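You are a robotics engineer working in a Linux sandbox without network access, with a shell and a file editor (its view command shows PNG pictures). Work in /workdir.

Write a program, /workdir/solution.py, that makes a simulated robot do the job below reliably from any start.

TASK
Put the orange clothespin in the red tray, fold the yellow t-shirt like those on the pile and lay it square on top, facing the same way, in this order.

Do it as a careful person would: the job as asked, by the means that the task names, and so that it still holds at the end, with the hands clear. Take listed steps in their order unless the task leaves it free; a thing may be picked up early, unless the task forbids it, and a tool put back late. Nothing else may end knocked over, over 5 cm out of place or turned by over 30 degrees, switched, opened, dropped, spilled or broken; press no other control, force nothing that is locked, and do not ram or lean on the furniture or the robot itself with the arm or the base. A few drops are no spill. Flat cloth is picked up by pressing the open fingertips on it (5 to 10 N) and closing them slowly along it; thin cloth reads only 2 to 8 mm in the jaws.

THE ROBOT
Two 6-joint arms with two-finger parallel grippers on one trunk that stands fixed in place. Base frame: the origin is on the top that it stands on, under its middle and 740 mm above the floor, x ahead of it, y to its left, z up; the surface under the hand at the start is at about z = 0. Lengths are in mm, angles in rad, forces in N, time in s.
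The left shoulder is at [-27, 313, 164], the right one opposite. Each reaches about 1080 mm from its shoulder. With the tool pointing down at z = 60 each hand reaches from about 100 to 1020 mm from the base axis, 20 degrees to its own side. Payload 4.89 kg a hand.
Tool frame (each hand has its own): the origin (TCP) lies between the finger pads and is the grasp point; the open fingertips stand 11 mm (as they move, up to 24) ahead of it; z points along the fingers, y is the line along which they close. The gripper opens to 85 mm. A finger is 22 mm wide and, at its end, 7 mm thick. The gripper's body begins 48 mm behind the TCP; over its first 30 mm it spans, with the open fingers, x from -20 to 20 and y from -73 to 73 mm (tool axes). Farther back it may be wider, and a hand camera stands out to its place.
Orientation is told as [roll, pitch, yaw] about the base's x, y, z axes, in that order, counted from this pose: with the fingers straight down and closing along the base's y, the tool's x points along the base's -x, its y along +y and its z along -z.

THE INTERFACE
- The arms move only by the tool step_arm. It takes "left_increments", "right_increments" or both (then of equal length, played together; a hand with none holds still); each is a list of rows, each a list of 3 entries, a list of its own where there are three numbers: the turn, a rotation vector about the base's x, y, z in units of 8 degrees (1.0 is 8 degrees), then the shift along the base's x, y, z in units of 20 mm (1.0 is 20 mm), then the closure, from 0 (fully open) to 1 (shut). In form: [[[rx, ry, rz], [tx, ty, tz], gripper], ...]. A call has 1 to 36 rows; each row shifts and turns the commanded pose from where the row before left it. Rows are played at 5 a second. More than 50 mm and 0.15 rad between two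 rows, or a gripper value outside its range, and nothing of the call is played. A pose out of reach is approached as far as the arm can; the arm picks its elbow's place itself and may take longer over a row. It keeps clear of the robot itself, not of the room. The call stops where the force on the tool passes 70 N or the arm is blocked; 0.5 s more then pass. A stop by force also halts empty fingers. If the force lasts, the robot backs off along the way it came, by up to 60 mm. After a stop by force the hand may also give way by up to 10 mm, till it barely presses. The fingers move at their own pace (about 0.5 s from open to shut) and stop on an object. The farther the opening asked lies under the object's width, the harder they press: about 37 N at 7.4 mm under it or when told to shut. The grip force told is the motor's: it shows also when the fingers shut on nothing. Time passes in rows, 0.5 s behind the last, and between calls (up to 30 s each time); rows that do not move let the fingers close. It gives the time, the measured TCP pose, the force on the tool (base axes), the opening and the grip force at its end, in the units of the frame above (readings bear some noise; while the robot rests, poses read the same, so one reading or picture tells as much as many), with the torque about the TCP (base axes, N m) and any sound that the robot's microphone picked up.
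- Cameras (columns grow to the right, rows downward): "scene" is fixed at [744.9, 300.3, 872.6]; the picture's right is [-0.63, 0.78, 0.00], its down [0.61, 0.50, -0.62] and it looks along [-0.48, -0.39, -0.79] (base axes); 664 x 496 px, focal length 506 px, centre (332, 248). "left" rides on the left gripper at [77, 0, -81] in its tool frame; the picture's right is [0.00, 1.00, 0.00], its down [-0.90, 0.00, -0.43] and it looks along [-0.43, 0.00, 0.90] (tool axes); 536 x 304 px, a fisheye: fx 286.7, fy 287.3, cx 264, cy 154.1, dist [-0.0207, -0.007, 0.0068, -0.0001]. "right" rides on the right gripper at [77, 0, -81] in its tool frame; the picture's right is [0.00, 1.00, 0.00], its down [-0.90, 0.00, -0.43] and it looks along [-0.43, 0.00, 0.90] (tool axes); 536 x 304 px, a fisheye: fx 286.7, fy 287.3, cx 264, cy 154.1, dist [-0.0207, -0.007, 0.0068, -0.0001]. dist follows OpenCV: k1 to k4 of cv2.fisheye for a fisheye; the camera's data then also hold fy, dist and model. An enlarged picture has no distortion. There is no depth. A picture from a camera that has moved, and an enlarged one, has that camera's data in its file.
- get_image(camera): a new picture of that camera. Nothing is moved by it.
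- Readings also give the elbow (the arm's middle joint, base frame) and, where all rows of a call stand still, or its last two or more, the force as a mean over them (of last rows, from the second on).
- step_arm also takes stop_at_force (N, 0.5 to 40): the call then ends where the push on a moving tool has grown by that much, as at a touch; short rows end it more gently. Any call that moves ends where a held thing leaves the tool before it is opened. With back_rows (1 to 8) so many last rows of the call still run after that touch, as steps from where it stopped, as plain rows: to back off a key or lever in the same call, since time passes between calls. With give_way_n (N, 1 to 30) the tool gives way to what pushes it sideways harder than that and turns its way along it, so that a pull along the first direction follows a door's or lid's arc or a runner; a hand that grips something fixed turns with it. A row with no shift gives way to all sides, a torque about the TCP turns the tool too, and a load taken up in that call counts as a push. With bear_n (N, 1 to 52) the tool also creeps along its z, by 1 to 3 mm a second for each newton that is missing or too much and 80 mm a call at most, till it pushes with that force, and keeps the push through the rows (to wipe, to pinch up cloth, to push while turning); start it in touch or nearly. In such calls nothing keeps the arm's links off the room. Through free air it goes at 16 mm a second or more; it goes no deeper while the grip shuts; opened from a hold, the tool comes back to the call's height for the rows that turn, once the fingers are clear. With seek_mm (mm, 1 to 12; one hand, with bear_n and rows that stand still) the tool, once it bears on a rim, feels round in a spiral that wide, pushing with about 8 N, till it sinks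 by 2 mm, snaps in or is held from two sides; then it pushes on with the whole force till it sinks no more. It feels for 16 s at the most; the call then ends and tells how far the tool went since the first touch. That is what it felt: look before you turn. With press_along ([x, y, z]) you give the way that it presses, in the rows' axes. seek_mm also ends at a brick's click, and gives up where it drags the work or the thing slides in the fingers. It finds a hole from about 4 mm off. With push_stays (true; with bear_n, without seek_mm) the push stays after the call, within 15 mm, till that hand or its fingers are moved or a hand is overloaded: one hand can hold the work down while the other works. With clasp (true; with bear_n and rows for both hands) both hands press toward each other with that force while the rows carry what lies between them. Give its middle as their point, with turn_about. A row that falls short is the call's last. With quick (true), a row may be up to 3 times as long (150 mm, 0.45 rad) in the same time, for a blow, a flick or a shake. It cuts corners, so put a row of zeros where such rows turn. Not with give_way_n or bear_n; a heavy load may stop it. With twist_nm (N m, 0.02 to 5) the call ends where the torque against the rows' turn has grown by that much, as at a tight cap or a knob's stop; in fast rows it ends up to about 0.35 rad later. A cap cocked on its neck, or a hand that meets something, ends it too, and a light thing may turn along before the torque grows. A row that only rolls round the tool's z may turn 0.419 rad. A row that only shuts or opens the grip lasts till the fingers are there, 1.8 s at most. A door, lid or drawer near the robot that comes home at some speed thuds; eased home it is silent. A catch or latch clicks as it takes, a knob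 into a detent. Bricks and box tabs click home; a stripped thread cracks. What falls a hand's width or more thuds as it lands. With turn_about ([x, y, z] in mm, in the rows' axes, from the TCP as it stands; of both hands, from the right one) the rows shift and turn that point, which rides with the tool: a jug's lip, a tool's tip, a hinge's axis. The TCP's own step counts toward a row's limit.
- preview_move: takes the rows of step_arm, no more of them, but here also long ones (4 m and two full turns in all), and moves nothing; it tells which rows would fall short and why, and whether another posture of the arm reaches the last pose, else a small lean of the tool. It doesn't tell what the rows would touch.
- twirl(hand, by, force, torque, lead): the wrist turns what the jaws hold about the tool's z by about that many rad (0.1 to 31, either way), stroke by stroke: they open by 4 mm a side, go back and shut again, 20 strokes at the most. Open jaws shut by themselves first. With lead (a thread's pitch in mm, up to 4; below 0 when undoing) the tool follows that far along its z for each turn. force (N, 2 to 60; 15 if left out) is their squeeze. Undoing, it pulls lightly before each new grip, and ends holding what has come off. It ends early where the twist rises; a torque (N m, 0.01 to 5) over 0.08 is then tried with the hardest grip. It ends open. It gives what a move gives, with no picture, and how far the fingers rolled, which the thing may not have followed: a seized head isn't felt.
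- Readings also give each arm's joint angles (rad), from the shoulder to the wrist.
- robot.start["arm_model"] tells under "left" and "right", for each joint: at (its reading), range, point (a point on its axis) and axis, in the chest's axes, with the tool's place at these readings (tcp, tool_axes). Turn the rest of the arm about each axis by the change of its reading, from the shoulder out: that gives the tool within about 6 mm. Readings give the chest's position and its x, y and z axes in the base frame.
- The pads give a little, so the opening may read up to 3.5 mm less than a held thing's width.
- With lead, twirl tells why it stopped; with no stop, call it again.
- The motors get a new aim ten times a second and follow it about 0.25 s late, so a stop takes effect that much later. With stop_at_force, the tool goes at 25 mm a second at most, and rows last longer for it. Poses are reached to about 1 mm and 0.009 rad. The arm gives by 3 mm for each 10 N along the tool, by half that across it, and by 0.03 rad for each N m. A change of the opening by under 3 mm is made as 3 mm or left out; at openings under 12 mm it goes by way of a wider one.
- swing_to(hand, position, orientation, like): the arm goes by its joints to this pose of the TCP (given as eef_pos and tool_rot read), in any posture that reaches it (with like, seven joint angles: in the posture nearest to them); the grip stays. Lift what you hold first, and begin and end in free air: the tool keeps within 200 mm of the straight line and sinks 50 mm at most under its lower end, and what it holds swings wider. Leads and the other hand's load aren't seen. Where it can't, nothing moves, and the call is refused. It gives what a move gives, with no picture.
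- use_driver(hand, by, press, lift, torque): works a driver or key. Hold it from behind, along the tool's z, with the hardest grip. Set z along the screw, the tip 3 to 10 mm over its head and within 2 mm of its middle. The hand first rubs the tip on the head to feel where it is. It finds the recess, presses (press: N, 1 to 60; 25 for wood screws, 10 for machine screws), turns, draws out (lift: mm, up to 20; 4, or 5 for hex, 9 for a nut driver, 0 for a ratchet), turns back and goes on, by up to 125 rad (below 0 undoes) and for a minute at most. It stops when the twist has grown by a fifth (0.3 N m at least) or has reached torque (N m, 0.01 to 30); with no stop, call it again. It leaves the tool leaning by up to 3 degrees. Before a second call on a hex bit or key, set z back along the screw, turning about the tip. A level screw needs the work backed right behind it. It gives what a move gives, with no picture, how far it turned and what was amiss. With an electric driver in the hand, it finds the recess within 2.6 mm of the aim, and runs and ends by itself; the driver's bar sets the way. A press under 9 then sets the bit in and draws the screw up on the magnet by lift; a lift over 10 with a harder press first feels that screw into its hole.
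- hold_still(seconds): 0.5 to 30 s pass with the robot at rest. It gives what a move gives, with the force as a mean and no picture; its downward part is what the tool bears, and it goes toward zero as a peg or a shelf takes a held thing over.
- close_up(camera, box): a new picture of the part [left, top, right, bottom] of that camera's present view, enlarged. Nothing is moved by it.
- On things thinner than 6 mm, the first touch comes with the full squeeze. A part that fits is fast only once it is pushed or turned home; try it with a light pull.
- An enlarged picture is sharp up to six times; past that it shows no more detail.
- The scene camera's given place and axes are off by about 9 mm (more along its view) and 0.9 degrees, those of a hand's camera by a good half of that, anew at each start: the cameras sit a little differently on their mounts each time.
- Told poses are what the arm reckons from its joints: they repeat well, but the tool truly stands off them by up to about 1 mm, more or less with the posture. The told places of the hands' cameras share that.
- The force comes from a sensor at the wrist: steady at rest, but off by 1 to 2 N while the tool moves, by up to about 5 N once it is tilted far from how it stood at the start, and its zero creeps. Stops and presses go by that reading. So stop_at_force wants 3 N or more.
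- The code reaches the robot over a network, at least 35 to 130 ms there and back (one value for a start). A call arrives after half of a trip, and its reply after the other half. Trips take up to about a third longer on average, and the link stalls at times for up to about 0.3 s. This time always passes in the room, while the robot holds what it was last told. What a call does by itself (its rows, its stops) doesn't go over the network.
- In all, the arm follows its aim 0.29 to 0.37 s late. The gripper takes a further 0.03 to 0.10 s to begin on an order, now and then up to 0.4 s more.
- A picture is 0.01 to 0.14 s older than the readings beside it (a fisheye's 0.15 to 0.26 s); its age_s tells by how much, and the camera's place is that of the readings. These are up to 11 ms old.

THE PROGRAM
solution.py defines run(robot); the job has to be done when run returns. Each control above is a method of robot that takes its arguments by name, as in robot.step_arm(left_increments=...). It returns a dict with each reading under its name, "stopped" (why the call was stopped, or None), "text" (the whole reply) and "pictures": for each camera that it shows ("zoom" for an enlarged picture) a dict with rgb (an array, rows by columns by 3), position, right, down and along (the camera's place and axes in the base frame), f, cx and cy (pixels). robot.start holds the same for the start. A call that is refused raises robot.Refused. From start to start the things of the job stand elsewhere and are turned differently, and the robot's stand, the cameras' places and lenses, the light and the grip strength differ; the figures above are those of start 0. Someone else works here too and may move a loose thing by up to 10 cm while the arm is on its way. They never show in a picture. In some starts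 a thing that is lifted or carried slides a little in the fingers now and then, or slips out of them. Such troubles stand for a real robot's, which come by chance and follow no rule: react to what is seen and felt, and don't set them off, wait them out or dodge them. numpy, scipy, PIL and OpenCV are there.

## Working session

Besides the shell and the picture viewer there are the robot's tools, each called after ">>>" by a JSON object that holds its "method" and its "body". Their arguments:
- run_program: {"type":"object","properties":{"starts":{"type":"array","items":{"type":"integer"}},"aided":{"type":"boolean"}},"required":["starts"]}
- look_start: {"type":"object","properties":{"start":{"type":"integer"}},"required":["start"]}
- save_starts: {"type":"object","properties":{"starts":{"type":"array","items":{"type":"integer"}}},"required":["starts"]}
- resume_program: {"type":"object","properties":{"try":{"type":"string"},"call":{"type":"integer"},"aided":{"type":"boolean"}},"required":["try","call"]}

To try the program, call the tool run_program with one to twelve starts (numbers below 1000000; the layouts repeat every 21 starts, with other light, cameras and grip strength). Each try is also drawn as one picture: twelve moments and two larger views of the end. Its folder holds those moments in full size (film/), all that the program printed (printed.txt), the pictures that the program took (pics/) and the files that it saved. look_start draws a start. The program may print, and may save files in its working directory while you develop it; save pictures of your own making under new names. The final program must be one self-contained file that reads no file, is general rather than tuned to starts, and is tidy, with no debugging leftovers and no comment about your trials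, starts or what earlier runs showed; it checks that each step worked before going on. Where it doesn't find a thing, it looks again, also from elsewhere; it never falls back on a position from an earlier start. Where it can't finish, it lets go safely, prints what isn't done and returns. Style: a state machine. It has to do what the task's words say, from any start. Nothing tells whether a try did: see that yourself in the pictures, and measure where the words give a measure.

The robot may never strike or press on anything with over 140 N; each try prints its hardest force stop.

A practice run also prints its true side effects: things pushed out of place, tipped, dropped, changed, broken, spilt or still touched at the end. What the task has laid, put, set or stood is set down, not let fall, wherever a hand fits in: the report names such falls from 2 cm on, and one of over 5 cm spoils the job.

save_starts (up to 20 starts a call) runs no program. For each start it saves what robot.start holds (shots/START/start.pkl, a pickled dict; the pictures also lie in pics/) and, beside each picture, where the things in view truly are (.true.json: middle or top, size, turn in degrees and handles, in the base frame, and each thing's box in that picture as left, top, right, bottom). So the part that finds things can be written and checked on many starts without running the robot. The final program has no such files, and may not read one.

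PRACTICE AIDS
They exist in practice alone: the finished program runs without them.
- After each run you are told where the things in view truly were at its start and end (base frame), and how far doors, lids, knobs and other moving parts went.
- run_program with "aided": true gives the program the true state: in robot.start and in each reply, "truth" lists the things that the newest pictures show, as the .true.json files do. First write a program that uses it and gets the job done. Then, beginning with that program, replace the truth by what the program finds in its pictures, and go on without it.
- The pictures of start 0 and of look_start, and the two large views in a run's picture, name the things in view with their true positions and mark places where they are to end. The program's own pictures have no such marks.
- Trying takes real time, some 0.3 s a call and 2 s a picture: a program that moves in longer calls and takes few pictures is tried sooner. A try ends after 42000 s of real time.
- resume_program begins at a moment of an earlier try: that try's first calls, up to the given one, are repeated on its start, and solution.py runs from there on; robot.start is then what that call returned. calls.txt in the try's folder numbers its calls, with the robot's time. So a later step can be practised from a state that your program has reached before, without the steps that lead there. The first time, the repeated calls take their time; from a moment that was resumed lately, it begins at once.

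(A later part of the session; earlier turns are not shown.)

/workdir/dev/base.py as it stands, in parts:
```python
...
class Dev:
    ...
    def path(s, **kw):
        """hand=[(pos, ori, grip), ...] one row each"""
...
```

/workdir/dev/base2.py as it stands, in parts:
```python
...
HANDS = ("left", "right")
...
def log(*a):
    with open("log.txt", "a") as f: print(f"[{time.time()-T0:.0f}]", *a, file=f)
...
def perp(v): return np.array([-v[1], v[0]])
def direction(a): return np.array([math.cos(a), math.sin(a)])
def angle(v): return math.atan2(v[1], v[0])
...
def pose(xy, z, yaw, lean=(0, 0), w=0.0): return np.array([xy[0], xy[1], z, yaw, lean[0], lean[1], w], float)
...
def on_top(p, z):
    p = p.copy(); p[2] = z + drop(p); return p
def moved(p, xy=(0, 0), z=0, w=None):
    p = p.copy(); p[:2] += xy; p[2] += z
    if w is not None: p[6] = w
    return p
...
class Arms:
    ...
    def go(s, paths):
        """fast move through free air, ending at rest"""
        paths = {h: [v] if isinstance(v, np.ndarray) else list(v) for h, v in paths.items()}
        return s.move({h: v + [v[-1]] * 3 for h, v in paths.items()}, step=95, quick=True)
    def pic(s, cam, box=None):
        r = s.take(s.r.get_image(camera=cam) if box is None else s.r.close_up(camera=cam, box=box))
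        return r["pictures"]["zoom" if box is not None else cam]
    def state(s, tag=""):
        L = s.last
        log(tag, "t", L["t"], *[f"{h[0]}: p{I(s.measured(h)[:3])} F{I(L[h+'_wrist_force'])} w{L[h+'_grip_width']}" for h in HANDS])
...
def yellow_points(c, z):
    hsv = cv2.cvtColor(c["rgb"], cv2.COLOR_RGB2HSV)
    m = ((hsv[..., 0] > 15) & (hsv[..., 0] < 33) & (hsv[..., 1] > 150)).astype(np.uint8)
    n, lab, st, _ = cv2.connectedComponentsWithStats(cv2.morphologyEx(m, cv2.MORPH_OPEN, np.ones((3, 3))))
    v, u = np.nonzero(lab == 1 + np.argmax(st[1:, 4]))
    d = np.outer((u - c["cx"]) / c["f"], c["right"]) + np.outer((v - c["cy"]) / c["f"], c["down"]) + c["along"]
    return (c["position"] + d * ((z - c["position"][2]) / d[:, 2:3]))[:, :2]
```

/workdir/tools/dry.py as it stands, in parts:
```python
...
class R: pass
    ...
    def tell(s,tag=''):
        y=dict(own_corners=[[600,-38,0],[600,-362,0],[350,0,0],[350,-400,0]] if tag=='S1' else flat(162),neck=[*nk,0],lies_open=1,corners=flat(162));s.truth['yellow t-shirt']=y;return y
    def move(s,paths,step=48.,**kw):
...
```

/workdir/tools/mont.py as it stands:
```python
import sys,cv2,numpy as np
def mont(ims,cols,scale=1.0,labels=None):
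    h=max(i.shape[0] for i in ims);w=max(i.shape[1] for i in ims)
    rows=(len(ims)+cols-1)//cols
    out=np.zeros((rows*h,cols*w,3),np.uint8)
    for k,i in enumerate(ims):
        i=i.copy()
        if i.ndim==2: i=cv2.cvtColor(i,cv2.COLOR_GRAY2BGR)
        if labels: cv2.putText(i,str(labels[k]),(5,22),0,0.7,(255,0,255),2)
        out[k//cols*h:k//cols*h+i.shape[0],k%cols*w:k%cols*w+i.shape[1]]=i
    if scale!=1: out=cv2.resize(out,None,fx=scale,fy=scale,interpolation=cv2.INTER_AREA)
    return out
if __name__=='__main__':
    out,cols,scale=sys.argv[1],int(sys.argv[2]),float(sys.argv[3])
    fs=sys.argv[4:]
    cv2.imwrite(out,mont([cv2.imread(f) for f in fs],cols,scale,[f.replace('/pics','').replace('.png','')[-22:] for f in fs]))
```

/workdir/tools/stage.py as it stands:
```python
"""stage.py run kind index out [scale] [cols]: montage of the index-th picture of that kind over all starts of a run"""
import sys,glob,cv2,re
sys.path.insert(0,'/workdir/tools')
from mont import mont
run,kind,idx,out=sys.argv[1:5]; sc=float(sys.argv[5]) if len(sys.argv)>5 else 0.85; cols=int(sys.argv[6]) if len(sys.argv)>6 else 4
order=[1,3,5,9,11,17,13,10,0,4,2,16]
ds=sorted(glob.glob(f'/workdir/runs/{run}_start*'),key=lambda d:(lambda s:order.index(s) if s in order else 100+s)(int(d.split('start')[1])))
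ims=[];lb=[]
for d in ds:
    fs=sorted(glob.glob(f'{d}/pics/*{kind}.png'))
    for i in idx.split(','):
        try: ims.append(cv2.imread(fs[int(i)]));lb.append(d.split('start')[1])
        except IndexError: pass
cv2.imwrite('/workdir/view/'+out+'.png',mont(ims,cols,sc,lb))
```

```bash
cd /workdir && cat dev/e5.py && cat dev/r1.py && cat runs/007_start0/calls.txt | cut -c1-150
```

```text
KEYS = {(505,-483):0, (496,-462):1, (513,-473):2, (496,-509):3, (493,-485):4, (502,-462):5, (474,-429):6, (461,-454):7, (425,-478):8, (334,-436):9, (445,-511):10, (480,-428):11}
BOX = [114, 4, 414, 304]
def pinch(a, grips, n=4, press=2.0):
    """grips: hand -> (open pose, shut pose), both at touch height"""
    a.move({h: [moved(g[0], z=40), moved(g[0], z=12), moved(g[0], z=3), moved(g[0], z=-press), moved(g[0], z=-press)] for h, g in grips.items()}, step=40); a.state(" down")
    a.move({h: [moved(g[0] + (g[1] - g[0]) * k / n, z=-press + 0.3 * (k % 2)) for k in range(1, n + 1)] + [moved(g[1], z=-press + 0.4)] for h, g in grips.items()}); a.state(" shut")
def edge_grip(h, inner, out, w, yaw, lean=(0, 0), z=1.0, still=1.0):
    return (on_top(pose(inner + out * w / 2, 0, yaw, lean, w), z), on_top(pose(inner + out * w / 2 * (1 - still), 0, yaw, lean, 0), z))
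def survey(a, at, height, yaw, tilt=0.15):
    a.go({"left": [moved(a.at["left"], (0, 20), 90), pose((480, 380), 300, 0, w=85)], "right": [moved(a.at["right"], z=90), view_pose(at, height, yaw, tilt)]})
    return a.pic("right", BOX)
def seq(*ps): return {h: [p[h] for p in ps] for h in HANDS}
def run(robot):
    a = Arms(robot)
    y = a.truth["yellow t-shirt"]; c = np.array(y["centre"])[:2]; nk = np.array(y["neck"])[:2] - c
    V = min(KEYS.items(), key=lambda kv: np.hypot(*(c - kv[0])))[1]; HF, G, LAY = V % 2, V // 2 % 3, V // 6; log("variant", V, "half", HF, "grip", G, "lay", LAY)
    a.go({"left": [moved(a.at["left"], z=60), view_pose((300, 220), 560, 0)], "right": [moved(a.at["right"], z=60), view_pose((430, -330), 560, 0)]})
    for h in HANDS: a.pic(h)
    lp = np.array(a.truth["red tray"]["centre"])[:2]; lp[0] = max(lp[0], 290)
    for ly, ry, hh, tilt in ((0, 0, 450, 0), (1.4, 1.5, 340, 0.44), (-0.3, -0.2, 320, 0.1), (-1.6, -1.6, 340, 0.44)):
        a.go({"left": view_pose(lp, hh, ly, tilt), "right": view_pose(c, hh, ry, tilt)})
        for h in HANDS: a.pic(h, BOX)
    board = np.array(a.truth["laundry board"]["centre"])[:2]; T = board[0] + 635
    pile_view = view_pose(board - (55, 0), 470, -math.pi)
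    a.go({"left": [view_pose((230, 200), 470, -2.3), pile_view], "right": [view_pose(c, 300, -1.6)] * 2}); a.pic("left", BOX); a.pic("right", BOX)
    pile = a.truth["folded blue t-shirt"]; log(board, pile)
    a.go({"left": [view_pose((230, 200), 470, -2.3), pose((400, -50), 300, -1.57, w=62)]})
    dl = angle(nk) - math.atan2(-58, 83); ex = direction(dl); ey = perp(ex)
    A = c - 33 * ex - 98 * ey; B = c - 28 * ex + 100 * ey
    g = {"right": pose(A, 0, dl - 1.57, -0.2 * ey, 62), "left": pose(B, 0, dl - 1.57, 0.35 * ey, 62)}
    a.go({"left": moved(g["left"], (0, 40), 130), "right": moved(g["right"], z=130)})
    pinch(a, {h: (on_top(p, 0.5), on_top(moved(p, w=0), 0.5)) for h, p in g.items()})
    y0 = -200
    def both(x, z, half): return {"left": pose((x, y0 + half), z, -1.57, (0, 0.45)), "right": pose((x, y0 - half), z, -1.57, (0, -0.45))}
    x1 = 690
    a.move(seq({h: moved(a.at[h], z=60) for h in HANDS}, both(520, 400, 150), both(560, 400, 200))); a.state("up")
    a.move(seq(both(x1 - 60, 390, 228), both(x1, 300, 228), both(x1 - 340, 15, 228))); a.state("laid")
    a.move({h: [moved(a.at[h], w=45), moved(a.at[h], z=1, w=45), moved(a.at[h], (0, s * 30), 50, 45)] for h, s in zip(HANDS, (1, -1))})
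    survey(a, np.array([x1 - 210, y0]), 560, 0); y = a.tell("S1")
    # hem lay
    own = np.array(y["own_corners"])[:, :2]; hem = sorted(own[:2], key=lambda p: -p[1]); v = unit(hem[0] - hem[1]); u = -perp(v)
    if np.linalg.norm(hem[0] - hem[1]) < 250: log("bad S1"); return
    g = {h: edge_grip(h, p - 22 * u - s * 13 * v, u, 36, angle(u) - s * math.pi / 2) for h, p, s in zip(HANDS, hem, (1, -1))}
    g["right"] = edge_grip("right", hem[1] - 22 * u + 13 * v, u, 36, angle(u) - math.pi / 2)
    a.go({h: moved(g[h][0], z=110) for h in HANDS}); pinch(a, g)
    half = np.linalg.norm(a.at["left"][:2] - a.at["right"][:2]) / 2 + 2; mid = (a.at["left"][:2] + a.at["right"][:2]) / 2
    def hb(c, z, phi, ln): return {h: pose(c + s * half * perp(direction(phi)), z, phi - math.pi / 2, ln * direction(phi)) for h, s in zip(HANDS, (1, -1))}
    p0 = angle(u); phi = math.radians(45); u2 = direction(phi)
    H = np.array([T - 155, 60.0 if T > 720 else 150.0]); S = H - (H @ u2 + 22) * u2
    a.move(seq(hb(mid - 60 * u, 120, p0, 0), hb(mid - 230 * u, 270, p0, 0), hb(mid - 320 * u, 390, p0, 0.1), hb(mid - 320 * u, 465, p0, 0.2))); a.state("hang"); a.pic("scene"); a.tell("hang")
    a.move(seq(hb(S, 465, phi, 0.5)), step=25); a.tell("turned")
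    if LAY == 0: a.move(seq(hb(S + 35 * u2, 415, phi, 0.5), hb(H - 25 * u2, 35, phi, 0.25), hb(H, 13, phi, 0.2)), step=40)
    else: a.move(seq(hb(S + 110 * u2, 370, phi, 0.5), hb(S + 200 * u2, 300, phi, 0.4), hb(H - 10 * u2, 35, phi, 0.25), hb(H, 13, phi, 0.2)), step=48)
    a.state("laid")
    a.move({h: [moved(a.at[h], w=30), moved(a.at[h], z=1, w=30), moved(a.at[h], 22 * u2, 40, 30)] for h in HANDS})
    mid = H - 200 * u2
    survey(a, mid, 580, phi); y = a.tell("S2")
    own = np.array(y["own_corners"])[:, :2]; neck = np.array(y["neck"])[:2]; hc = own[:2].mean(0); u = unit(hc - neck); v = perp(u)
    log("len", np.linalg.norm(hc - neck).round(), "own uv", I((own - neck) @ np.array([u, v]).T))
    if y["lies_open"] < 0.8: log("bad S2"); return
    E = 88
    for s in (1, -1):
        own = np.array(a.truth["yellow t-shirt"]["own_corners"])[:, :2]
        if s == 1: idx = (np.argmax(own[:2] @ v), 2 + np.argmax(own[2:] @ v))
        else: idx = (1 - idx[0], 5 - idx[1])
        out = s * v
        pts = {"left": own[idx[0]] - 18 * u - 20 * out, "right": own[idx[1]] + 4 * u - 28 * out}
        g = {h: edge_grip(h, p, out, 36, yaw_closing(h, p, out)) for h, p in pts.items()}
        a.go({h: moved(g[h][0], z=120) for h in HANDS}); pinch(a, g)
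        paths = {}
        for h, p in pts.items():
            r = (p - neck) @ out - E - 3; cen = p - r * out
            paths[h] = [pose(cen + r * math.cos(t) * out, 3 + 0.88 * r * math.sin(t) + 9 * t / math.pi, g[h][0][3], -0.3 * out * t / math.pi) for t in np.linspace(0, math.pi, 11)[1:]]
        a.move(paths); a.state("folded")
        a.move({h: [moved(a.at[h], -8 * out, 2, w=22), moved(a.at[h], -9 * out, 3, w=24), moved(a.at[h], -30 * out, 45, 24)] for h in HANDS})
        cam = survey(a, mid, 540, phi, 0.1); y = a.tell("side")
        P = (yellow_points(cam, 5) - neck) @ np.array([u, v]).T
        log("widths", [I(np.percentile(P[np.abs(P[:, 0] - k) < 10, 1], [0, 100])) for k in (40, 130, 220, 310, 380)], "u", I(np.percentile(P[:, 0], [0, 100])))
    # half fold
    own = np.array(y["own_corners"])[:, :2]; neck = np.array(y["neck"])[:2]; uh = ((own[:2] - neck) @ u).mean(); top = -18; side = E - 21
    def two(f): return {h: f(h, s) for h, s in zip(HANDS, (1, -1))}
    yaws = two(lambda h, s: angle(u) - s * math.pi / 2)
    if HF == 0: start, end, e, w, edge = uh - 24, top + 15 + 24 + 15, u, 40, top + 10
    else: start, end, e, w, edge = top + 45, uh + 12 - 45 - 10, -u, 48, uh + 4
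    pts = two(lambda h, s: neck + start * u + s * side * v)
    g = two(lambda h, s: edge_grip(h, pts[h], e, w, yaws[h], 0.15 * s * v, z=2.5))
    a.go({h: moved(g[h][0], z=120) for h in HANDS}); pinch(a, g, press=2.5)
    r = abs(start - end) / 2
    a.move(two(lambda h, s: [pose(pts[h] - r * (1 - math.cos(t)) * e, 5 + 0.85 * r * math.sin(t) + 18 * t / math.pi, yaws[h], 0.15 * s * v - 0.3 * e * t / math.pi) for t in np.linspace(0, math.pi, 14)[1:]])); a.state("half")
    a.move({h: [moved(a.at[h], -6 * e, 2, w=26), moved(a.at[h], -7 * e, 3, w=28), moved(a.at[h], -22 * e, 45, 28)] for h in HANDS})
    cam = survey(a, neck + (100, 310)[HF] * u, 420, phi, 0.05); y = a.tell("half")
    P = (yellow_points(cam, 15) - neck) @ np.array([u, v]).T
    log("u", I(np.percentile(P[:, 0], [0, 100])), "v", I(np.percentile(P[:, 1], [0, 100])), "own", I((np.array(y["own_corners"])[:, :2] - neck) @ np.array([u, v]).T), "neck", I((np.array(y["neck"])[:2] - neck) @ np.array([u, v]).T))
    # take by the collar-end corners
    e = -e; pmax = (0.5, 0.33)[HF]
    def jaw(h, s, d, w, pitch, z):
        p = on_top(pose((0, 0), 0, yaws[h], pitch * e + (-0.05 if h == "left" else -0.33) * v, w), z)
        p[:2] = neck + edge * u + s * side * v + (d - w / 2 * math.cos(pitch)) * e; return p
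    if G == 0: st = [(14, 54, 0.15)] + [(-40 + w, w, 0.15) for w in (43, 32, 21, 10, 0, 0)]
    elif G == 1: st = [(14, 60, pmax), (-12, 60, pmax)] + [(-12 - 5 * i, w, pmax) for i, w in enumerate((48, 36, 24, 12, 0, 0))]
    else: st = [(14, 54, 0.1)] + [(-40 + w, w, min(pmax, math.asin(5 / max(w, 9)))) for w in (45, 36, 27, 18, 9, 0, 0)]
    ps = two(lambda h, s: [jaw(h, s, *k, -0.7) for k in st])
    a.go({h: moved(ps[h][0], z=120) for h in HANDS})
    a.move({h: [moved(ps[h][0], z=z) for z in (40, 12, 3, 0, 0)] for h in HANDS}, step=40); a.state("at edge")
    a.move({h: ps[h][1:] for h in HANDS}, step=16); a.state("gripped")
    c0 = neck + edge * u - 40 * e; half = side + 2
    pc = np.array(pile["centre"])[:2]; f = direction(math.radians(pile["yaw"] + 90)); f = f if f[0] > 0 else -f
    def hold(c, z, phi, rl, rr, pl, pr):
        d = direction(phi); n = perp(d)
        return {"left": pose(c + half * n, z, phi - math.pi / 2, pl * d - rl * n), "right": pose(c - half * n, z, phi + math.pi / 2, pr * d - rr * n)}
    pu = angle(u); pf = angle(f); k = e @ u
    a.move(seq(hold(c0 - 30 * e, 90, pu, .05, .33, .2 * k, .2 * k), hold(c0 - 140 * e, 210, pu, .05, .33, 0, 0), hold(c0 - 150 * e, 290, pu, .05, .33, 0, 0)), step=40); a.state("lifted"); a.pic("scene"); a.tell("lifted")
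    def over(d, z):
        pr = max(0.75, math.asin(min(0.93, (135 - pc[0] - d * f[0]) / 266)))
        return hold(pc + d * f, z, pf, 0.42, 0.08, 0.0, pr)
    a.move(seq(hold(np.array([330.0, 130.0]), 300, pf + 0.2, .15, .3, 0, .45), over(60, 300), over(-118, 285)), step=36); a.pic("scene"); a.state("over"); a.tell("over")
    a.move(seq(over(-105, 245), over(-20, 175), over(35, 120), over(76, 76)), step=25); a.state("placed"); a.pic("scene"); a.tell("placed")
    a.move({h: [moved(a.at[h], 5 * f, 3, 28), moved(a.at[h], 6 * f, 4, 30), moved(a.at[h], 40 * f, 35, 30), moved(a.at[h], 60 * f, 100, 30)] for h in HANDS}, step=30)
    a.go({"right": [moved(a.at["right"], (120, -120), 60), view_pose(pc + (0, 0), 260, 2.5, 0.85)], "left": [moved(a.at["left"], z=100), view_pose(pc + (120, 30), 470, -2.3)]})
    a.go({"left": pile_view})
    a.pic("left", BOX); a.pic("right", [164, 54, 364, 254]); a.pic("scene"); y = a.tell("end"); a.state("end")
    log("in pile frame: corners", I((np.array(y["corners"])[:, :2] - pc) @ np.array([f, perp(f)]).T), "neck", I((np.array(y["neck"])[:2] - pc) @ np.array([f, perp(f)]).T))
BOX = [114, 4, 414, 304]
def seq(*ps): return {h: [p[h] for p in ps] for h in HANDS}
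def two(f): return {h: f(h, s) for h, s in zip(HANDS, (1, -1))}
JAW = [184, 120, 344, 280]
def run(robot):
    a = Arms(robot); cam = a.pic("right", BOX); y = a.tell("start")
    u = direction(math.radians(45)); v = perp(u); neck = np.array(y["neck"])[:2]
    P = (yellow_points(cam, 12) - neck) @ np.array([u, v]).T
    lo, hi = np.percentile(P[:, 1], [0.3, 99.7]); neck = neck + v * (lo + hi) / 2; P[:, 1] -= (lo + hi) / 2
    log("width", hi - lo, "edge", [I(P[np.abs(P[:, 1] - k) < 4, 0].min()) for k in (-80, -68, -55, 0, 55, 68, 80)], "far", P[:, 0].max())
    # hand: (outer finger's face from neck, w, share of travel by the outer finger, z)
    par = {"left": (14, 40, 0.5, 2.5), "right": (8, 50, 0.8, 2.0)}
    def jaw(h, s, k):
        o, w, sh, z = par[h]; ww = w * (1 - k)
        p = on_top(pose(neck + (o + sh * w * k + ww / 2) * u + s * 66 * v, 0, angle(u) - s * math.pi / 2, 0.1 * s * v, ww), z); return p
    a.go(two(lambda h, s: [moved(a.at[h], z=20), moved(jaw(h, s, 0), z=120)]))
    a.move(two(lambda h, s: [moved(jaw(h, s, 0), z=z) for z in (40, 12, 3, 0, 0)]), step=40); a.state("down")
    for h in HANDS: a.pic(h, JAW)
    a.move(two(lambda h, s: [jaw(h, s, k) for k in (.15, .3, .45, .6)])); a.state("mid")
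    for h in HANDS: a.pic(h, JAW)
    a.move(two(lambda h, s: [jaw(h, s, k) for k in (.75, .9, 1, 1)])); a.state("shut")
    a.move(two(lambda h, s: [moved(a.at[h], 30 * u + 2 * s * v, 110)] * 2), step=30); a.state("up")
    for h in HANDS: a.pic(h, JAW)
    a.pic("scene"); a.tell("up")
1 2.1 s step_arm
2 2.2 s get_image
3 2.2 s get_image
4 4.0 s step_arm
5 4.0 s close_up
6 4.1 s close_up
7 6.6 s step_arm
8 6.7 s close_up
9 6.7 s close_up
10 9.3 s step_arm
11 9.3 s close_up
12 9.4 s close_up
13 11.7 s step_arm
14 11.8 s close_up
15 11.8 s close_up
16 14.3 s step_arm
17 14.4 s close_up
18 14.4 s close_up
19 17.2 s step_arm
20 19.3 s step_arm
21 21.5 s step_arm
22 24.2 s step_arm
23 28.0 s step_arm
24 31.7 s step_arm
25 33.2 s step_arm
26 36.0 s step_arm
27 36.0 s close_up
28 38.6 s step_arm
29 40.5 s step_arm
30 42.2 s step_arm
31 45.8 s step_arm
32 45.8 s get_image
33 48.2 s step_arm
34 52.5 s step_arm
35 54.1 s step_arm
36 56.8 s step_arm
37 56.9 s close_up
38 59.0 s step_arm
39 61.7 s step_arm
40 63.4 s step_arm
41 66.2 s step_arm
42 67.5 s step_arm
43 69.8 s step_arm
44 69.9 s close_up
45 72.4 s step_arm
46 74.4 s step_arm
47 76.1 s step_arm
48 78.8 s step_arm
49 80.2 s step_arm
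50 82.5 s step_arm
51 82.6 s close_up
52 85.1 s step_arm
53 87.2 s step_arm
54 89.0 s step_arm
55 92.3 s step_arm
56 93.6 s step_arm
57 96.6 s step_arm
58 96.6 s close_up
59 99.4 s step_arm
60 101.5 s step_arm
61 103.8 s step_arm
62 106.8 s step_arm
63 106.8 s get_image
64 111.4 s step_arm
65 111.4 s get_image
66 115.0 s step_arm
67 115.0 s get_image
68 117.2 s step_arm
69 119.7 s step_arm
70 121.7 s step_arm
71 121.7 s close_up
72 121.8 s close_up
73 121.8 s get_image
```

```bash
cd /workdir && cat dev/base2.py dev/r1.py > solution.py && python3 tools/stage.py 007 14 half 0.6 4; ls view | tail -5
```

```text
a.png
b.pngTraceback (most recent call last):
  File "/workdir/tools/stage.py", line 12, in <module>
    try: ims.append(cv2.imread(fs[int(i)]));lb.append(d.split('start')[1])
                                  ~~~^^^
ValueError: invalid literal for int() with base 10: 'half'
```

View /workdir/start0/pics/000_scene.png

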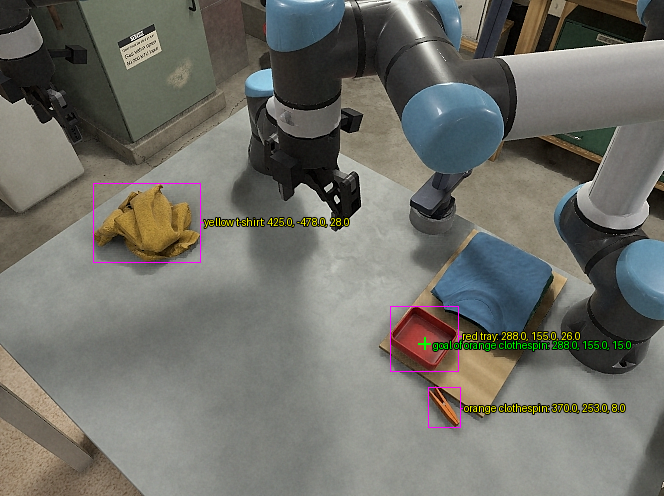

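```bash
cd /workdir && cat tools/stage.py && python3 tools/stage.py 007 zoom 14 half 0.6 4
```

```text
"""stage.py run kind index out [scale] [cols]: montage of the index-th picture of that kind over all starts of a run"""
import sys,glob,cv2,re
sys.path.insert(0,'/workdir/tools')
from mont import mont
run,kind,idx,out=sys.argv[1:5]; sc=float(sys.argv[5]) if len(sys.argv)>5 else 0.85; cols=int(sys.argv[6]) if len(sys.argv)>6 else 4
order=[1,3,5,9,11,17,13,10,0,4,2,16]
ds=sorted(glob.glob(f'/workdir/runs/{run}_start*'),key=lambda d:(lambda s:order.index(s) if s in order else 100+s)(int(d.split('start')[1])))
ims=[];lb=[]
for d in ds:
    fs=sorted(glob.glob(f'{d}/pics/*{kind}.png'))
    for i in idx.split(','):
        try: ims.append(cv2.imread(fs[int(i)]));lb.append(d.split('start')[1])
        except IndexError: pass
cv2.imwrite('/workdir/view/'+out+'.png',mont(ims,cols,sc,lb))
```

View /workdir/view/half.png

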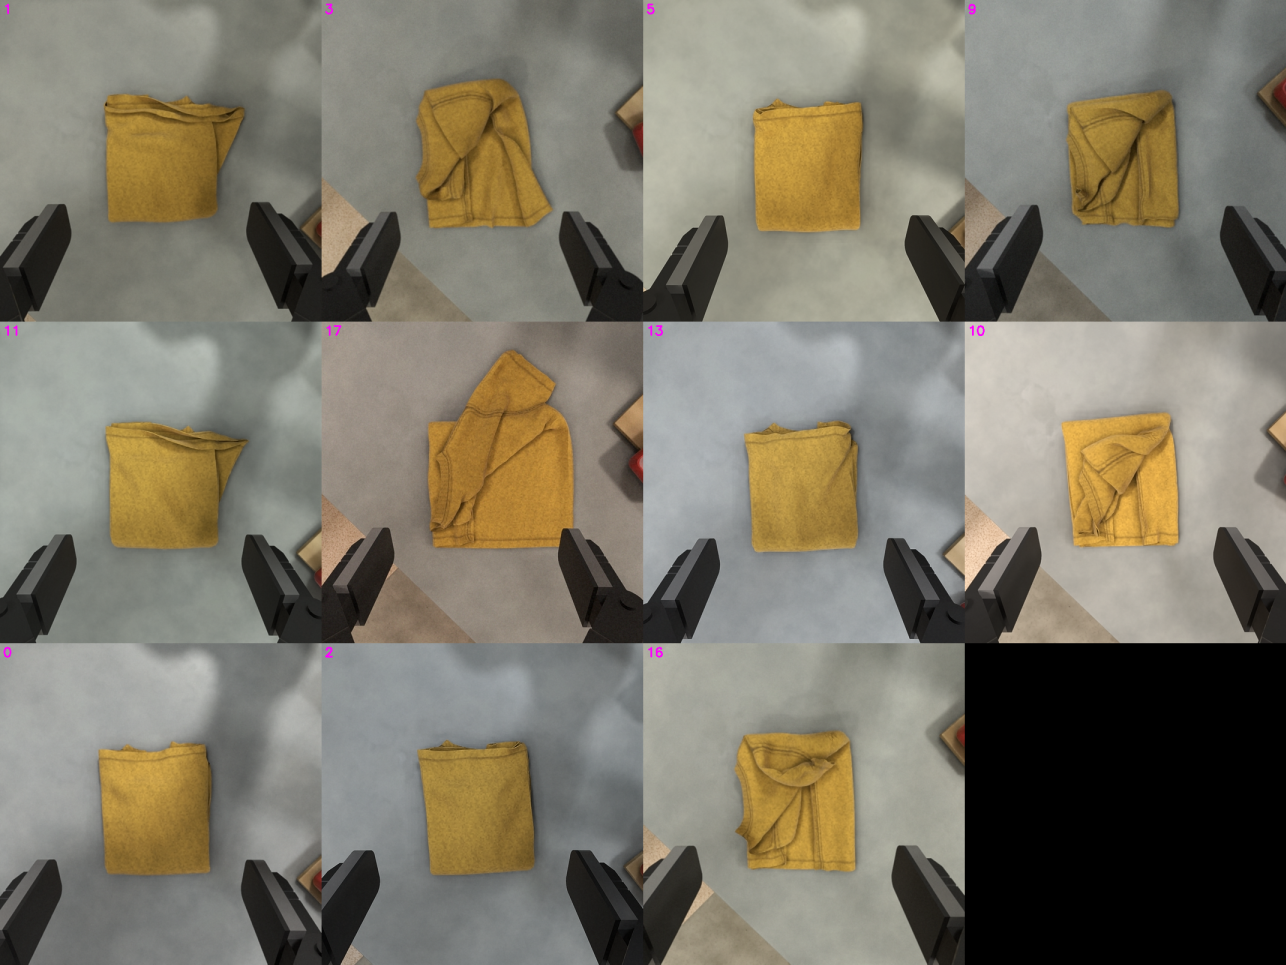

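>>> {"method": "resume_program", "body": {"try": "007_start0", "call": 57, "aided": true}}

```text
start 0: the program ran to its end; ended at 108 s after 13 calls; force stops 0; side effects: wj tee is still touched; picture: runs/008_start0/film.png
truly, at the start (base frame, mm): orange clothespin middle [370.0, 253.0, 8.0], turned 159.0 degrees; red tray inside top [288.0, 155.0, 15.0], turned -90.0 degrees; yellow t-shirt middle [425.0, -478.0, 28.0], its own corners (two of the hem, then the upper outer ends) [[374.0, -437.0, 2.0], [365.0, -528.0, 2.0], [383.0, -566.0, 1.0], [416.0, -385.0, 1.0]], the middle of its top edge [508.0, -536.0, 2.0], 20% lying open; red tray middle [288.0, 155.0, 26.0], turned -90.0 degrees
truly, at the end (base frame, mm): orange clothespin middle [370.0, 253.0, 8.0], turned 159.0 degrees; red tray inside top [288.0, 155.0, 15.0], turned -90.0 degrees; yellow t-shirt middle [440.0, -156.0, 48.0], its own corners (two of the hem, then the upper outer ends) [[374.0, -181.0, 69.0], [431.0, -212.0, 93.0], [469.0, -173.0, 46.0], [416.0, -141.0, 10.0]], the middle of its top edge [419.0, -247.0, 54.0], 20% lying open; red tray middle [288.0, 155.0, 26.0], turned -90.0 degrees; laundry board middle [160.0, 205.0, 6.0], turned -90.0 degrees; folded blue t-shirt middle [105.0, 202.0, 42.0], turned -89.0 degrees; folded green t-shirt middle [103.0, 205.0, 21.0], turned -91.0 degrees
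```

```bash
cd /workdir && cat runs/008_start0/log.txt | cut -c1-330; ls runs/008_start0/pics | grep png | tail -12
```

```text
[736] start own [[336, -221, 3], [382, -246, 4], [467, -171, 13], [418, -109, 9]] neck [362, -224, 2] open 0.26 top 36.0 corners [[429, -294], [559, -140], [444, -22], [298, -180]]
[736] width 177.65020481283494 edge [3, 3, -2, 5, -9, -8, -6] far 208.03917329403004
[765] down t 102.4 l: p[346, -159, 8] F[0, 2, 10] w40.4 r: p[439, -252, 6] F[-1, 2, 13] w50.4
[808] mid t 104.8 l: p[346, -159, 8] F[1, 1, 10] w13.9 r: p[444, -248, 7] F[-2, -2, 14] w19.6
[846] shut t 106.4 l: p[346, -160, 8] F[0, 0, 12] w7.2 r: p[449, -243, 7] F[-3, -2, 15] w7.2
[888] up t 108.1 l: p[365, -136, 114] F[0, 0, 0] w6.5 r: p[471, -223, 113] F[0, 1, 0] w6.8
[894] up own [[374, -181, 69], [431, -212, 93], [469, -173, 46], [416, -141, 10]] neck [420, -247, 54] open 0.2 top 135.0 corners [[456, -259], [551, -143], [416, -48], [343, -221]]
073_zoom.png
077_zoom.png
078_zoom.png
080_zoom.png
081_zoom.png
085_zoom.png
086_zoom.png
087_scene.png
```

```bash
cd /workdir && cat tools/mont.py && cat > tools/last.py <<'E'
"""last.py rundir out [scale] [cols] [n]: montage of the last n pictures of a run folder"""
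import sys,glob,cv2
sys.path.insert(0,'/workdir/tools')
from mont import mont
d,out=sys.argv[1:3]; sc=float(sys.argv[3]) if len(sys.argv)>3 else .7; cols=int(sys.argv[4]) if len(sys.argv)>4 else 4; n=int(sys.argv[5]) if len(sys.argv)>5 else 8
fs=sorted(glob.glob(f'/workdir/runs/{d}/pics/*.png'))[-n:]
cv2.imwrite('/workdir/view/'+out+'.png',mont([cv2.imread(f) for f in fs],cols,sc,[f.split('/')[-1][:-4] for f in fs]))
E
python3 tools/last.py 008_start0 a 0.7 4 8
```

```text
import sys,cv2,numpy as np
def mont(ims,cols,scale=1.0,labels=None):
    h=max(i.shape[0] for i in ims);w=max(i.shape[1] for i in ims)
    rows=(len(ims)+cols-1)//cols
    out=np.zeros((rows*h,cols*w,3),np.uint8)
    for k,i in enumerate(ims):
        i=i.copy()
        if i.ndim==2: i=cv2.cvtColor(i,cv2.COLOR_GRAY2BGR)
        if labels: cv2.putText(i,str(labels[k]),(5,22),0,0.7,(255,0,255),2)
        out[k//cols*h:k//cols*h+i.shape[0],k%cols*w:k%cols*w+i.shape[1]]=i
    if scale!=1: out=cv2.resize(out,None,fx=scale,fy=scale,interpolation=cv2.INTER_AREA)
    return out
if __name__=='__main__':
    out,cols,scale=sys.argv[1],int(sys.argv[2]),float(sys.argv[3])
    fs=sys.argv[4:]
    cv2.imwrite(out,mont([cv2.imread(f) for f in fs],cols,scale,[f.replace('/pics','').replace('.png','')[-22:] for f in fs]))
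```

View /workdir/view/a.png

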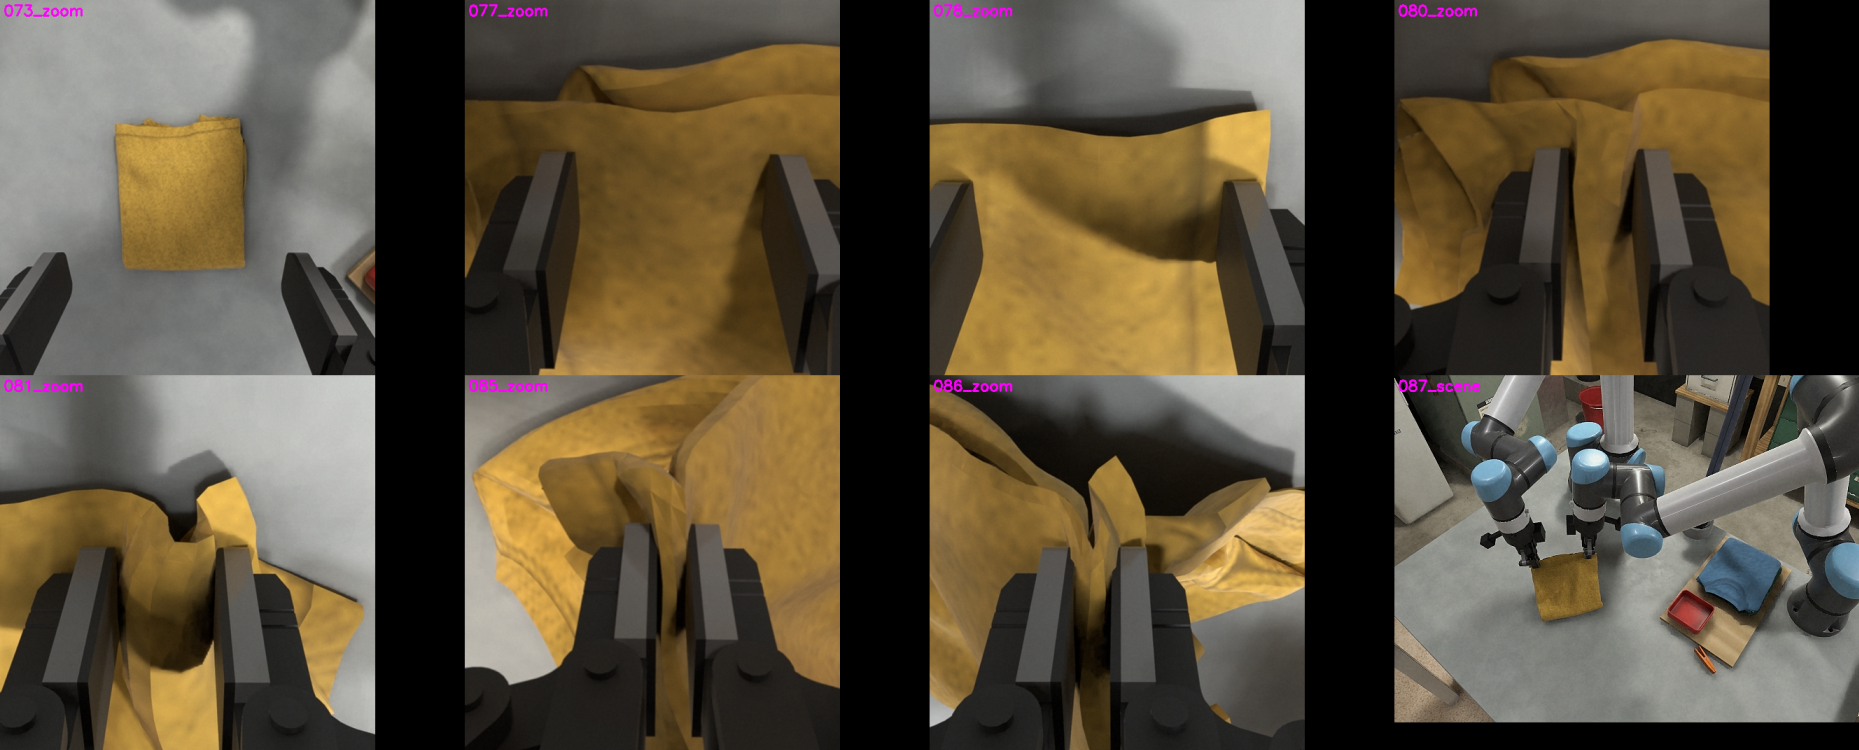

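```bash
cd /workdir && cat > dev/r2.py <<'E'
BOX = [114, 4, 414, 304]
def seq(*ps): return {h: [p[h] for p in ps] for h in HANDS}
def two(f): return {h: f(h, s) for h, s in zip(HANDS, (1, -1))}
JAW = [184, 120, 344, 280]
def run(robot):
    a = Arms(robot); cam = a.pic("right", BOX); y = a.tell("start")
    u = direction(math.radians(45)); v = perp(u); neck = np.array(y["neck"])[:2]
    P = (yellow_points(cam, 12) - neck) @ np.array([u, v]).T
    lo, hi = np.percentile(P[np.abs(P[:, 0] - 45) < 12, 1], [0.3, 99.7]); neck = neck + v * (lo + hi) / 2; E = (hi - lo) / 2
    log("width", hi - lo)
    W = 54; H = 7
    def jaw(h, s, w, press=1.5):
        pitch = min(0.45, math.asin(min(1, H / max(w, 1))))
        inner = E + 8 - W + 0.2 * (W - w)
        return on_top(pose(neck + 45 * u + s * (inner + w / 2 * math.cos(pitch)) * v, 0, angle(u), pitch * s * v, w), 1 - press)
    def tq(): log("  torque", *[np.round(np.array(a.last[h + "_torque"])[:2] @ np.array([u, v]).T, 2) for h in HANDS])
    a.go(two(lambda h, s: [moved(a.at[h], z=20), moved(jaw(h, s, W), z=120)]))
    a.move(two(lambda h, s: [moved(jaw(h, s, W), z=z) for z in (40, 12, 3, 0, 0)]), step=40); a.state("down"); tq()
    for h in HANDS: a.pic(h, JAW)
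    a.move(two(lambda h, s: [jaw(h, s, w) for w in (47, 40, 33, 26)])); a.state("mid"); tq()
    for h in HANDS: a.pic(h, JAW)
    a.move(two(lambda h, s: [jaw(h, s, w) for w in (19, 12, 5, 0, 0)])); a.state("shut")
    a.move(two(lambda h, s: [moved(a.at[h], 30 * u + 8 * s * v, 110)] * 2), step=30); a.state("up")
    for h in HANDS: a.pic(h, JAW)
    a.pic("scene", [180, 200, 420, 440]); a.tell("up")
E
cat dev/base2.py dev/r2.py > solution.py; cat tools/kin.py; cat tools/dry.py
```

```text
import math,numpy as np,sys
sys.path.insert(0,'/workdir/dev')
from base2 import *
def ik(h,p):
    A=axes_of(p); tcp=tcp_of(p); z=A[:,2]; W=tcp-242*z
    d=W[:2]-BASE[h]; r=np.linalg.norm(d)
    if r<134.5: return None
    s=1 if h=='left' else -1
    hd=angle(d)+s*math.asin(134/r); f=np.array([*direction(hd),0]); lat=np.array([*(-s*perp(f)),0]); up=np.array([0,0,1.])
    a5=np.cross(lat,z); 
    if np.linalg.norm(a5)<0.15: return None
    a5=unit(a5)*np.sign(np.cross(lat,-up)@f)
    S=np.array([*BASE[h],164.]); W2=W-100*a5
    a,b=(W2-S)@f,(W2-S)@up; D=math.hypot(a,b)
    if D>816: return None
    el=math.acos(np.clip((D*D-425**2-392**2)/(2*425*392),-1,1))
    if el>2.86: return None
    q2=math.atan2(a,b)-math.atan2(392*math.sin(el),425+392*math.cos(el))
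    if q2<-1.65: return None
    E=S+425*(math.sin(q2)*f+math.cos(q2)*up); W1=W2-127*lat
    cam=tcp+A@np.array([77,0,-81.])
    caps={'base':(S-164*up,S+10*up,62),'link':(S,S+145*lat,58),'upper':(S+138*lat,E+138*lat,50),'elbow':(E,E+145*lat,58),'fore':(E+7*lat,W1,42),
     'w1':(W1-10*lat,W2,42),'w2':(W2-15*a5,W,42),'w3':(W-15*z,tcp-85*z,42),'fing':(tcp-60*z,tcp+10*z,22),'cam':(tcp-100*z,cam,24),
     'kn':(tcp-55*z-(20+p[6]*.4)*A[:,1],tcp-55*z+(20+p[6]*.4)*A[:,1],20)}
    return dict(hd=hd,q2=q2,el=el,caps=caps,D=D)
def segd(a,b):
    t=np.linspace(0,1,25)[:,None];P=a[0]+t*(a[1]-a[0]);d=b[1]-b[0]
    k=np.clip((P-b[0])@d/(d@d),0,1)[:,None]
    return np.linalg.norm(P-b[0]-k*d,axis=1).min()-a[2]-b[2]
POLE=(np.array([-25,0,0.]),np.array([-25,0,1200.]),30)
def clear(ps):
    K={h:ik(h,p) for h,p in ps.items()}
    if any(k is None for k in K.values()): return {'IK':[h for h,k in K.items() if k is None]},K
    o={}
    if len(K)==2: o['arms']=min((round(segd(a,b)),n,m) for n,a in K['left']['caps'].items() for m,b in K['right']['caps'].items())
    for h,k in K.items():
        c=k['caps']
        o[h[0]+'pole']=min((round(segd(a,POLE)) if False else round(segd(a,POLE)),n) for n,a in c.items())
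        o[h[0]+'self']=min((round(segd(c[n],c[m])),n,m) for n in('w1','w2','w3','fing','cam','kn') for m in('base','link','upper')+(('fore',) if n in('cam','fing','kn') else ()))
        o[h[0]+'hd']=round(math.degrees(k['hd']));o[h[0]+'D']=round(k['D'])
    return o,K
def cloth_clear(K,P):
    best=(999,'')
    for h,k in K.items():
        for n in('base','link','upper'):
            a,b,r=k['caps'][n];d=b-a;t=np.clip((P-a)@d/(d@d),0,1)[:,None]
            best=min(best,(round(np.linalg.norm(P-a-t*d,axis=1).min()-r),h[0]+n))
    return best
"""dry run of an aided experiment with ideal truth: prints the tightest clearances per move"""
import sys,os;sys.path.insert(0,'/workdir/tools')
import kin,numpy as np,math,pickle
src=open('/workdir/solution.py').read();G={};exec(src,G)
os.chdir('/tmp')
class R: pass
def dry(c,board,verbose=False):
    A=G['Arms'];r=R();r.start=pickle.load(open('/workdir/shots/0/start.pkl','rb'));st={'n':0}
    T=board[0]+635;H=np.array([T-155,60. if T>720 else 150.]);u=kin.direction(.785);v=kin.perp(u);nk=H-390*u
    flat=lambda e:[[*(nk+410*u+e*v),0],[*(nk+410*u-e*v),0],[*(nk+90*u+235*v),0],[*(nk+90*u-235*v),0]]
    def take(s,rr):
        if not s.truth: s.truth={'yellow t-shirt':dict(centre=[*c,0],neck=[c[0]+83,c[1]-58,0]),'red tray':dict(centre=[board[0]+130,160,0]),'laundry board':dict(centre=[*board,0]),'folded blue t-shirt':dict(centre=[board[0]-55,board[1],0],yaw=-90)}
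    def tell(s,tag=''):
        y=dict(own_corners=[[600,-38,0],[600,-362,0],[350,0,0],[350,-400,0]] if tag=='S1' else flat(162),neck=[*nk,0],lies_open=1,corners=flat(162));s.truth['yellow t-shirt']=y;return y
    def move(s,paths,step=48.,**kw):
        paths={h:[v] if isinstance(v,np.ndarray) else list(v) for h,v in paths.items()}
        n=len(next(iter(s.rows(paths,step,kw.get('quick')).values())));st['n']+=n*0.2+0.6;worst={}
        for k in range(len(next(iter(paths.values())))):
            a=dict(s.at);b={**a,**{h:v[k] for h,v in paths.items()}}
            for t in (.25,.5,.75,1):
                ps={h:a[h]+(b[h]-a[h])*t for h in a};o,K=kin.clear(ps)
                if 'IK' in o: worst['IK']=(-1,o['IK'],[kin.I(ps[h][:3]) for h in o['IK']]);continue
                for h in ps: o[h[0]+'j6']=(round(175-abs(math.degrees(ps[h][3]-K[h]['hd']))),);o[h[0]+'D']=(816-o[h[0]+'D'],)
                for kk,vv in o.items():
                    if 'hd' not in kk and vv[0]<15 and (kk not in worst or vv<worst[kk]): worst[kk]=vv
            s.at=b
        fr=sys._getframe(1)
        while fr.f_code.co_name!='run': fr=fr.f_back
        if worst: print('  line',fr.f_lineno-src[:src.index('KEYS')].count('\n'),worst)
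    A.take=take;A.tell=tell;A.move=move;A.pic=lambda *a:None;A.state=lambda *a:None
    G['yellow_points']=lambda c,z:np.random.rand(9000,2)*900-300;G['log']=lambda *a:None
    G['run'](r);print('  sim time',round(st['n']))
if __name__=='__main__':
    for c,b in (((505,-483),(160,205)),((496,-462),(156,181)),((513,-473),(141,213)),((496,-509),(160,205)),((334,-436),(35,215))):
        print(c,b);dry(c,b)
```

>>> {"method": "resume_program", "body": {"try": "007_start0", "call": 57, "aided": true}}

```text
start 0: the program ran to its end; ended at 107 s after 13 calls; force stops 0; side effects: wj tee is still touched; picture: runs/009_start0/film.png
truly, at the start (base frame, mm): orange clothespin middle [370.0, 253.0, 8.0], turned 159.0 degrees; red tray inside top [288.0, 155.0, 15.0], turned -90.0 degrees; yellow t-shirt middle [425.0, -478.0, 28.0], its own corners (two of the hem, then the upper outer ends) [[374.0, -437.0, 2.0], [365.0, -528.0, 2.0], [383.0, -566.0, 1.0], [416.0, -385.0, 1.0]], the middle of its top edge [508.0, -536.0, 2.0], 20% lying open; red tray middle [288.0, 155.0, 26.0], turned -90.0 degrees
truly, at the end (base frame, mm): orange clothespin middle [370.0, 253.0, 8.0], turned 159.0 degrees; red tray inside top [288.0, 155.0, 15.0], turned -90.0 degrees; yellow t-shirt middle [442.0, -144.0, 81.0], its own corners (two of the hem, then the upper outer ends) [[355.0, -195.0, 91.0], [411.0, -236.0, 90.0], [474.0, -166.0, 77.0], [428.0, -98.0, 86.0]], the middle of its top edge [382.0, -202.0, 87.0], 18% lying open; red tray middle [288.0, 155.0, 26.0], turned -90.0 degrees; laundry board middle [160.0, 205.0, 6.0], turned -90.0 degrees; folded blue t-shirt middle [105.0, 202.0, 42.0], turned -89.0 degrees; folded green t-shirt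 middle [103.0, 205.0, 21.0], turned -91.0 degrees
```

```bash
cd /workdir && d=$(ls runs | tail -1) && cat runs/$d/log.txt | cut -c1-230; python3 tools/last.py $d a 0.55 4 7
```

```text
[35] start own [[336, -221, 3], [382, -246, 4], [467, -171, 13], [418, -109, 9]] neck [362, -224, 2] open 0.26 top 36.0 corners [[429, -294], [559, -140], [444, -22], [298, -180]]
[35] width 180.42649310169065
[70] down t 101.5 l: p[349, -147, 5] F[0, 0, 3] w54.0 r: p[450, -247, 5] F[1, 1, 4] w54.8
[70]   torque [-0.05 -0.05] [0.04 0.12]
[134] mid t 103.2 l: p[355, -153, 5] F[-1, 0, 2] w24.8 r: p[443, -241, 5] F[0, 1, 3] w24.8
[134]   torque [-0.11 -0.08] [-0.12  0.13]
[227] shut t 105.0 l: p[361, -159, 7] F[-2, 0, 9] w8.8 r: p[439, -237, 6] F[0, -1, 13] w7.2
[288] up t 106.8 l: p[377, -132, 113] F[3, -4, 0] w8.4 r: p[463, -219, 112] F[-4, 5, 1] w6.8
[296] up own [[355, -195, 91], [411, -236, 90], [474, -165, 78], [428, -98, 86]] neck [382, -202, 87] open 0.18 top 145.0 corners [[448, -265], [547, -147], [418, -43], [323, -159]]
```

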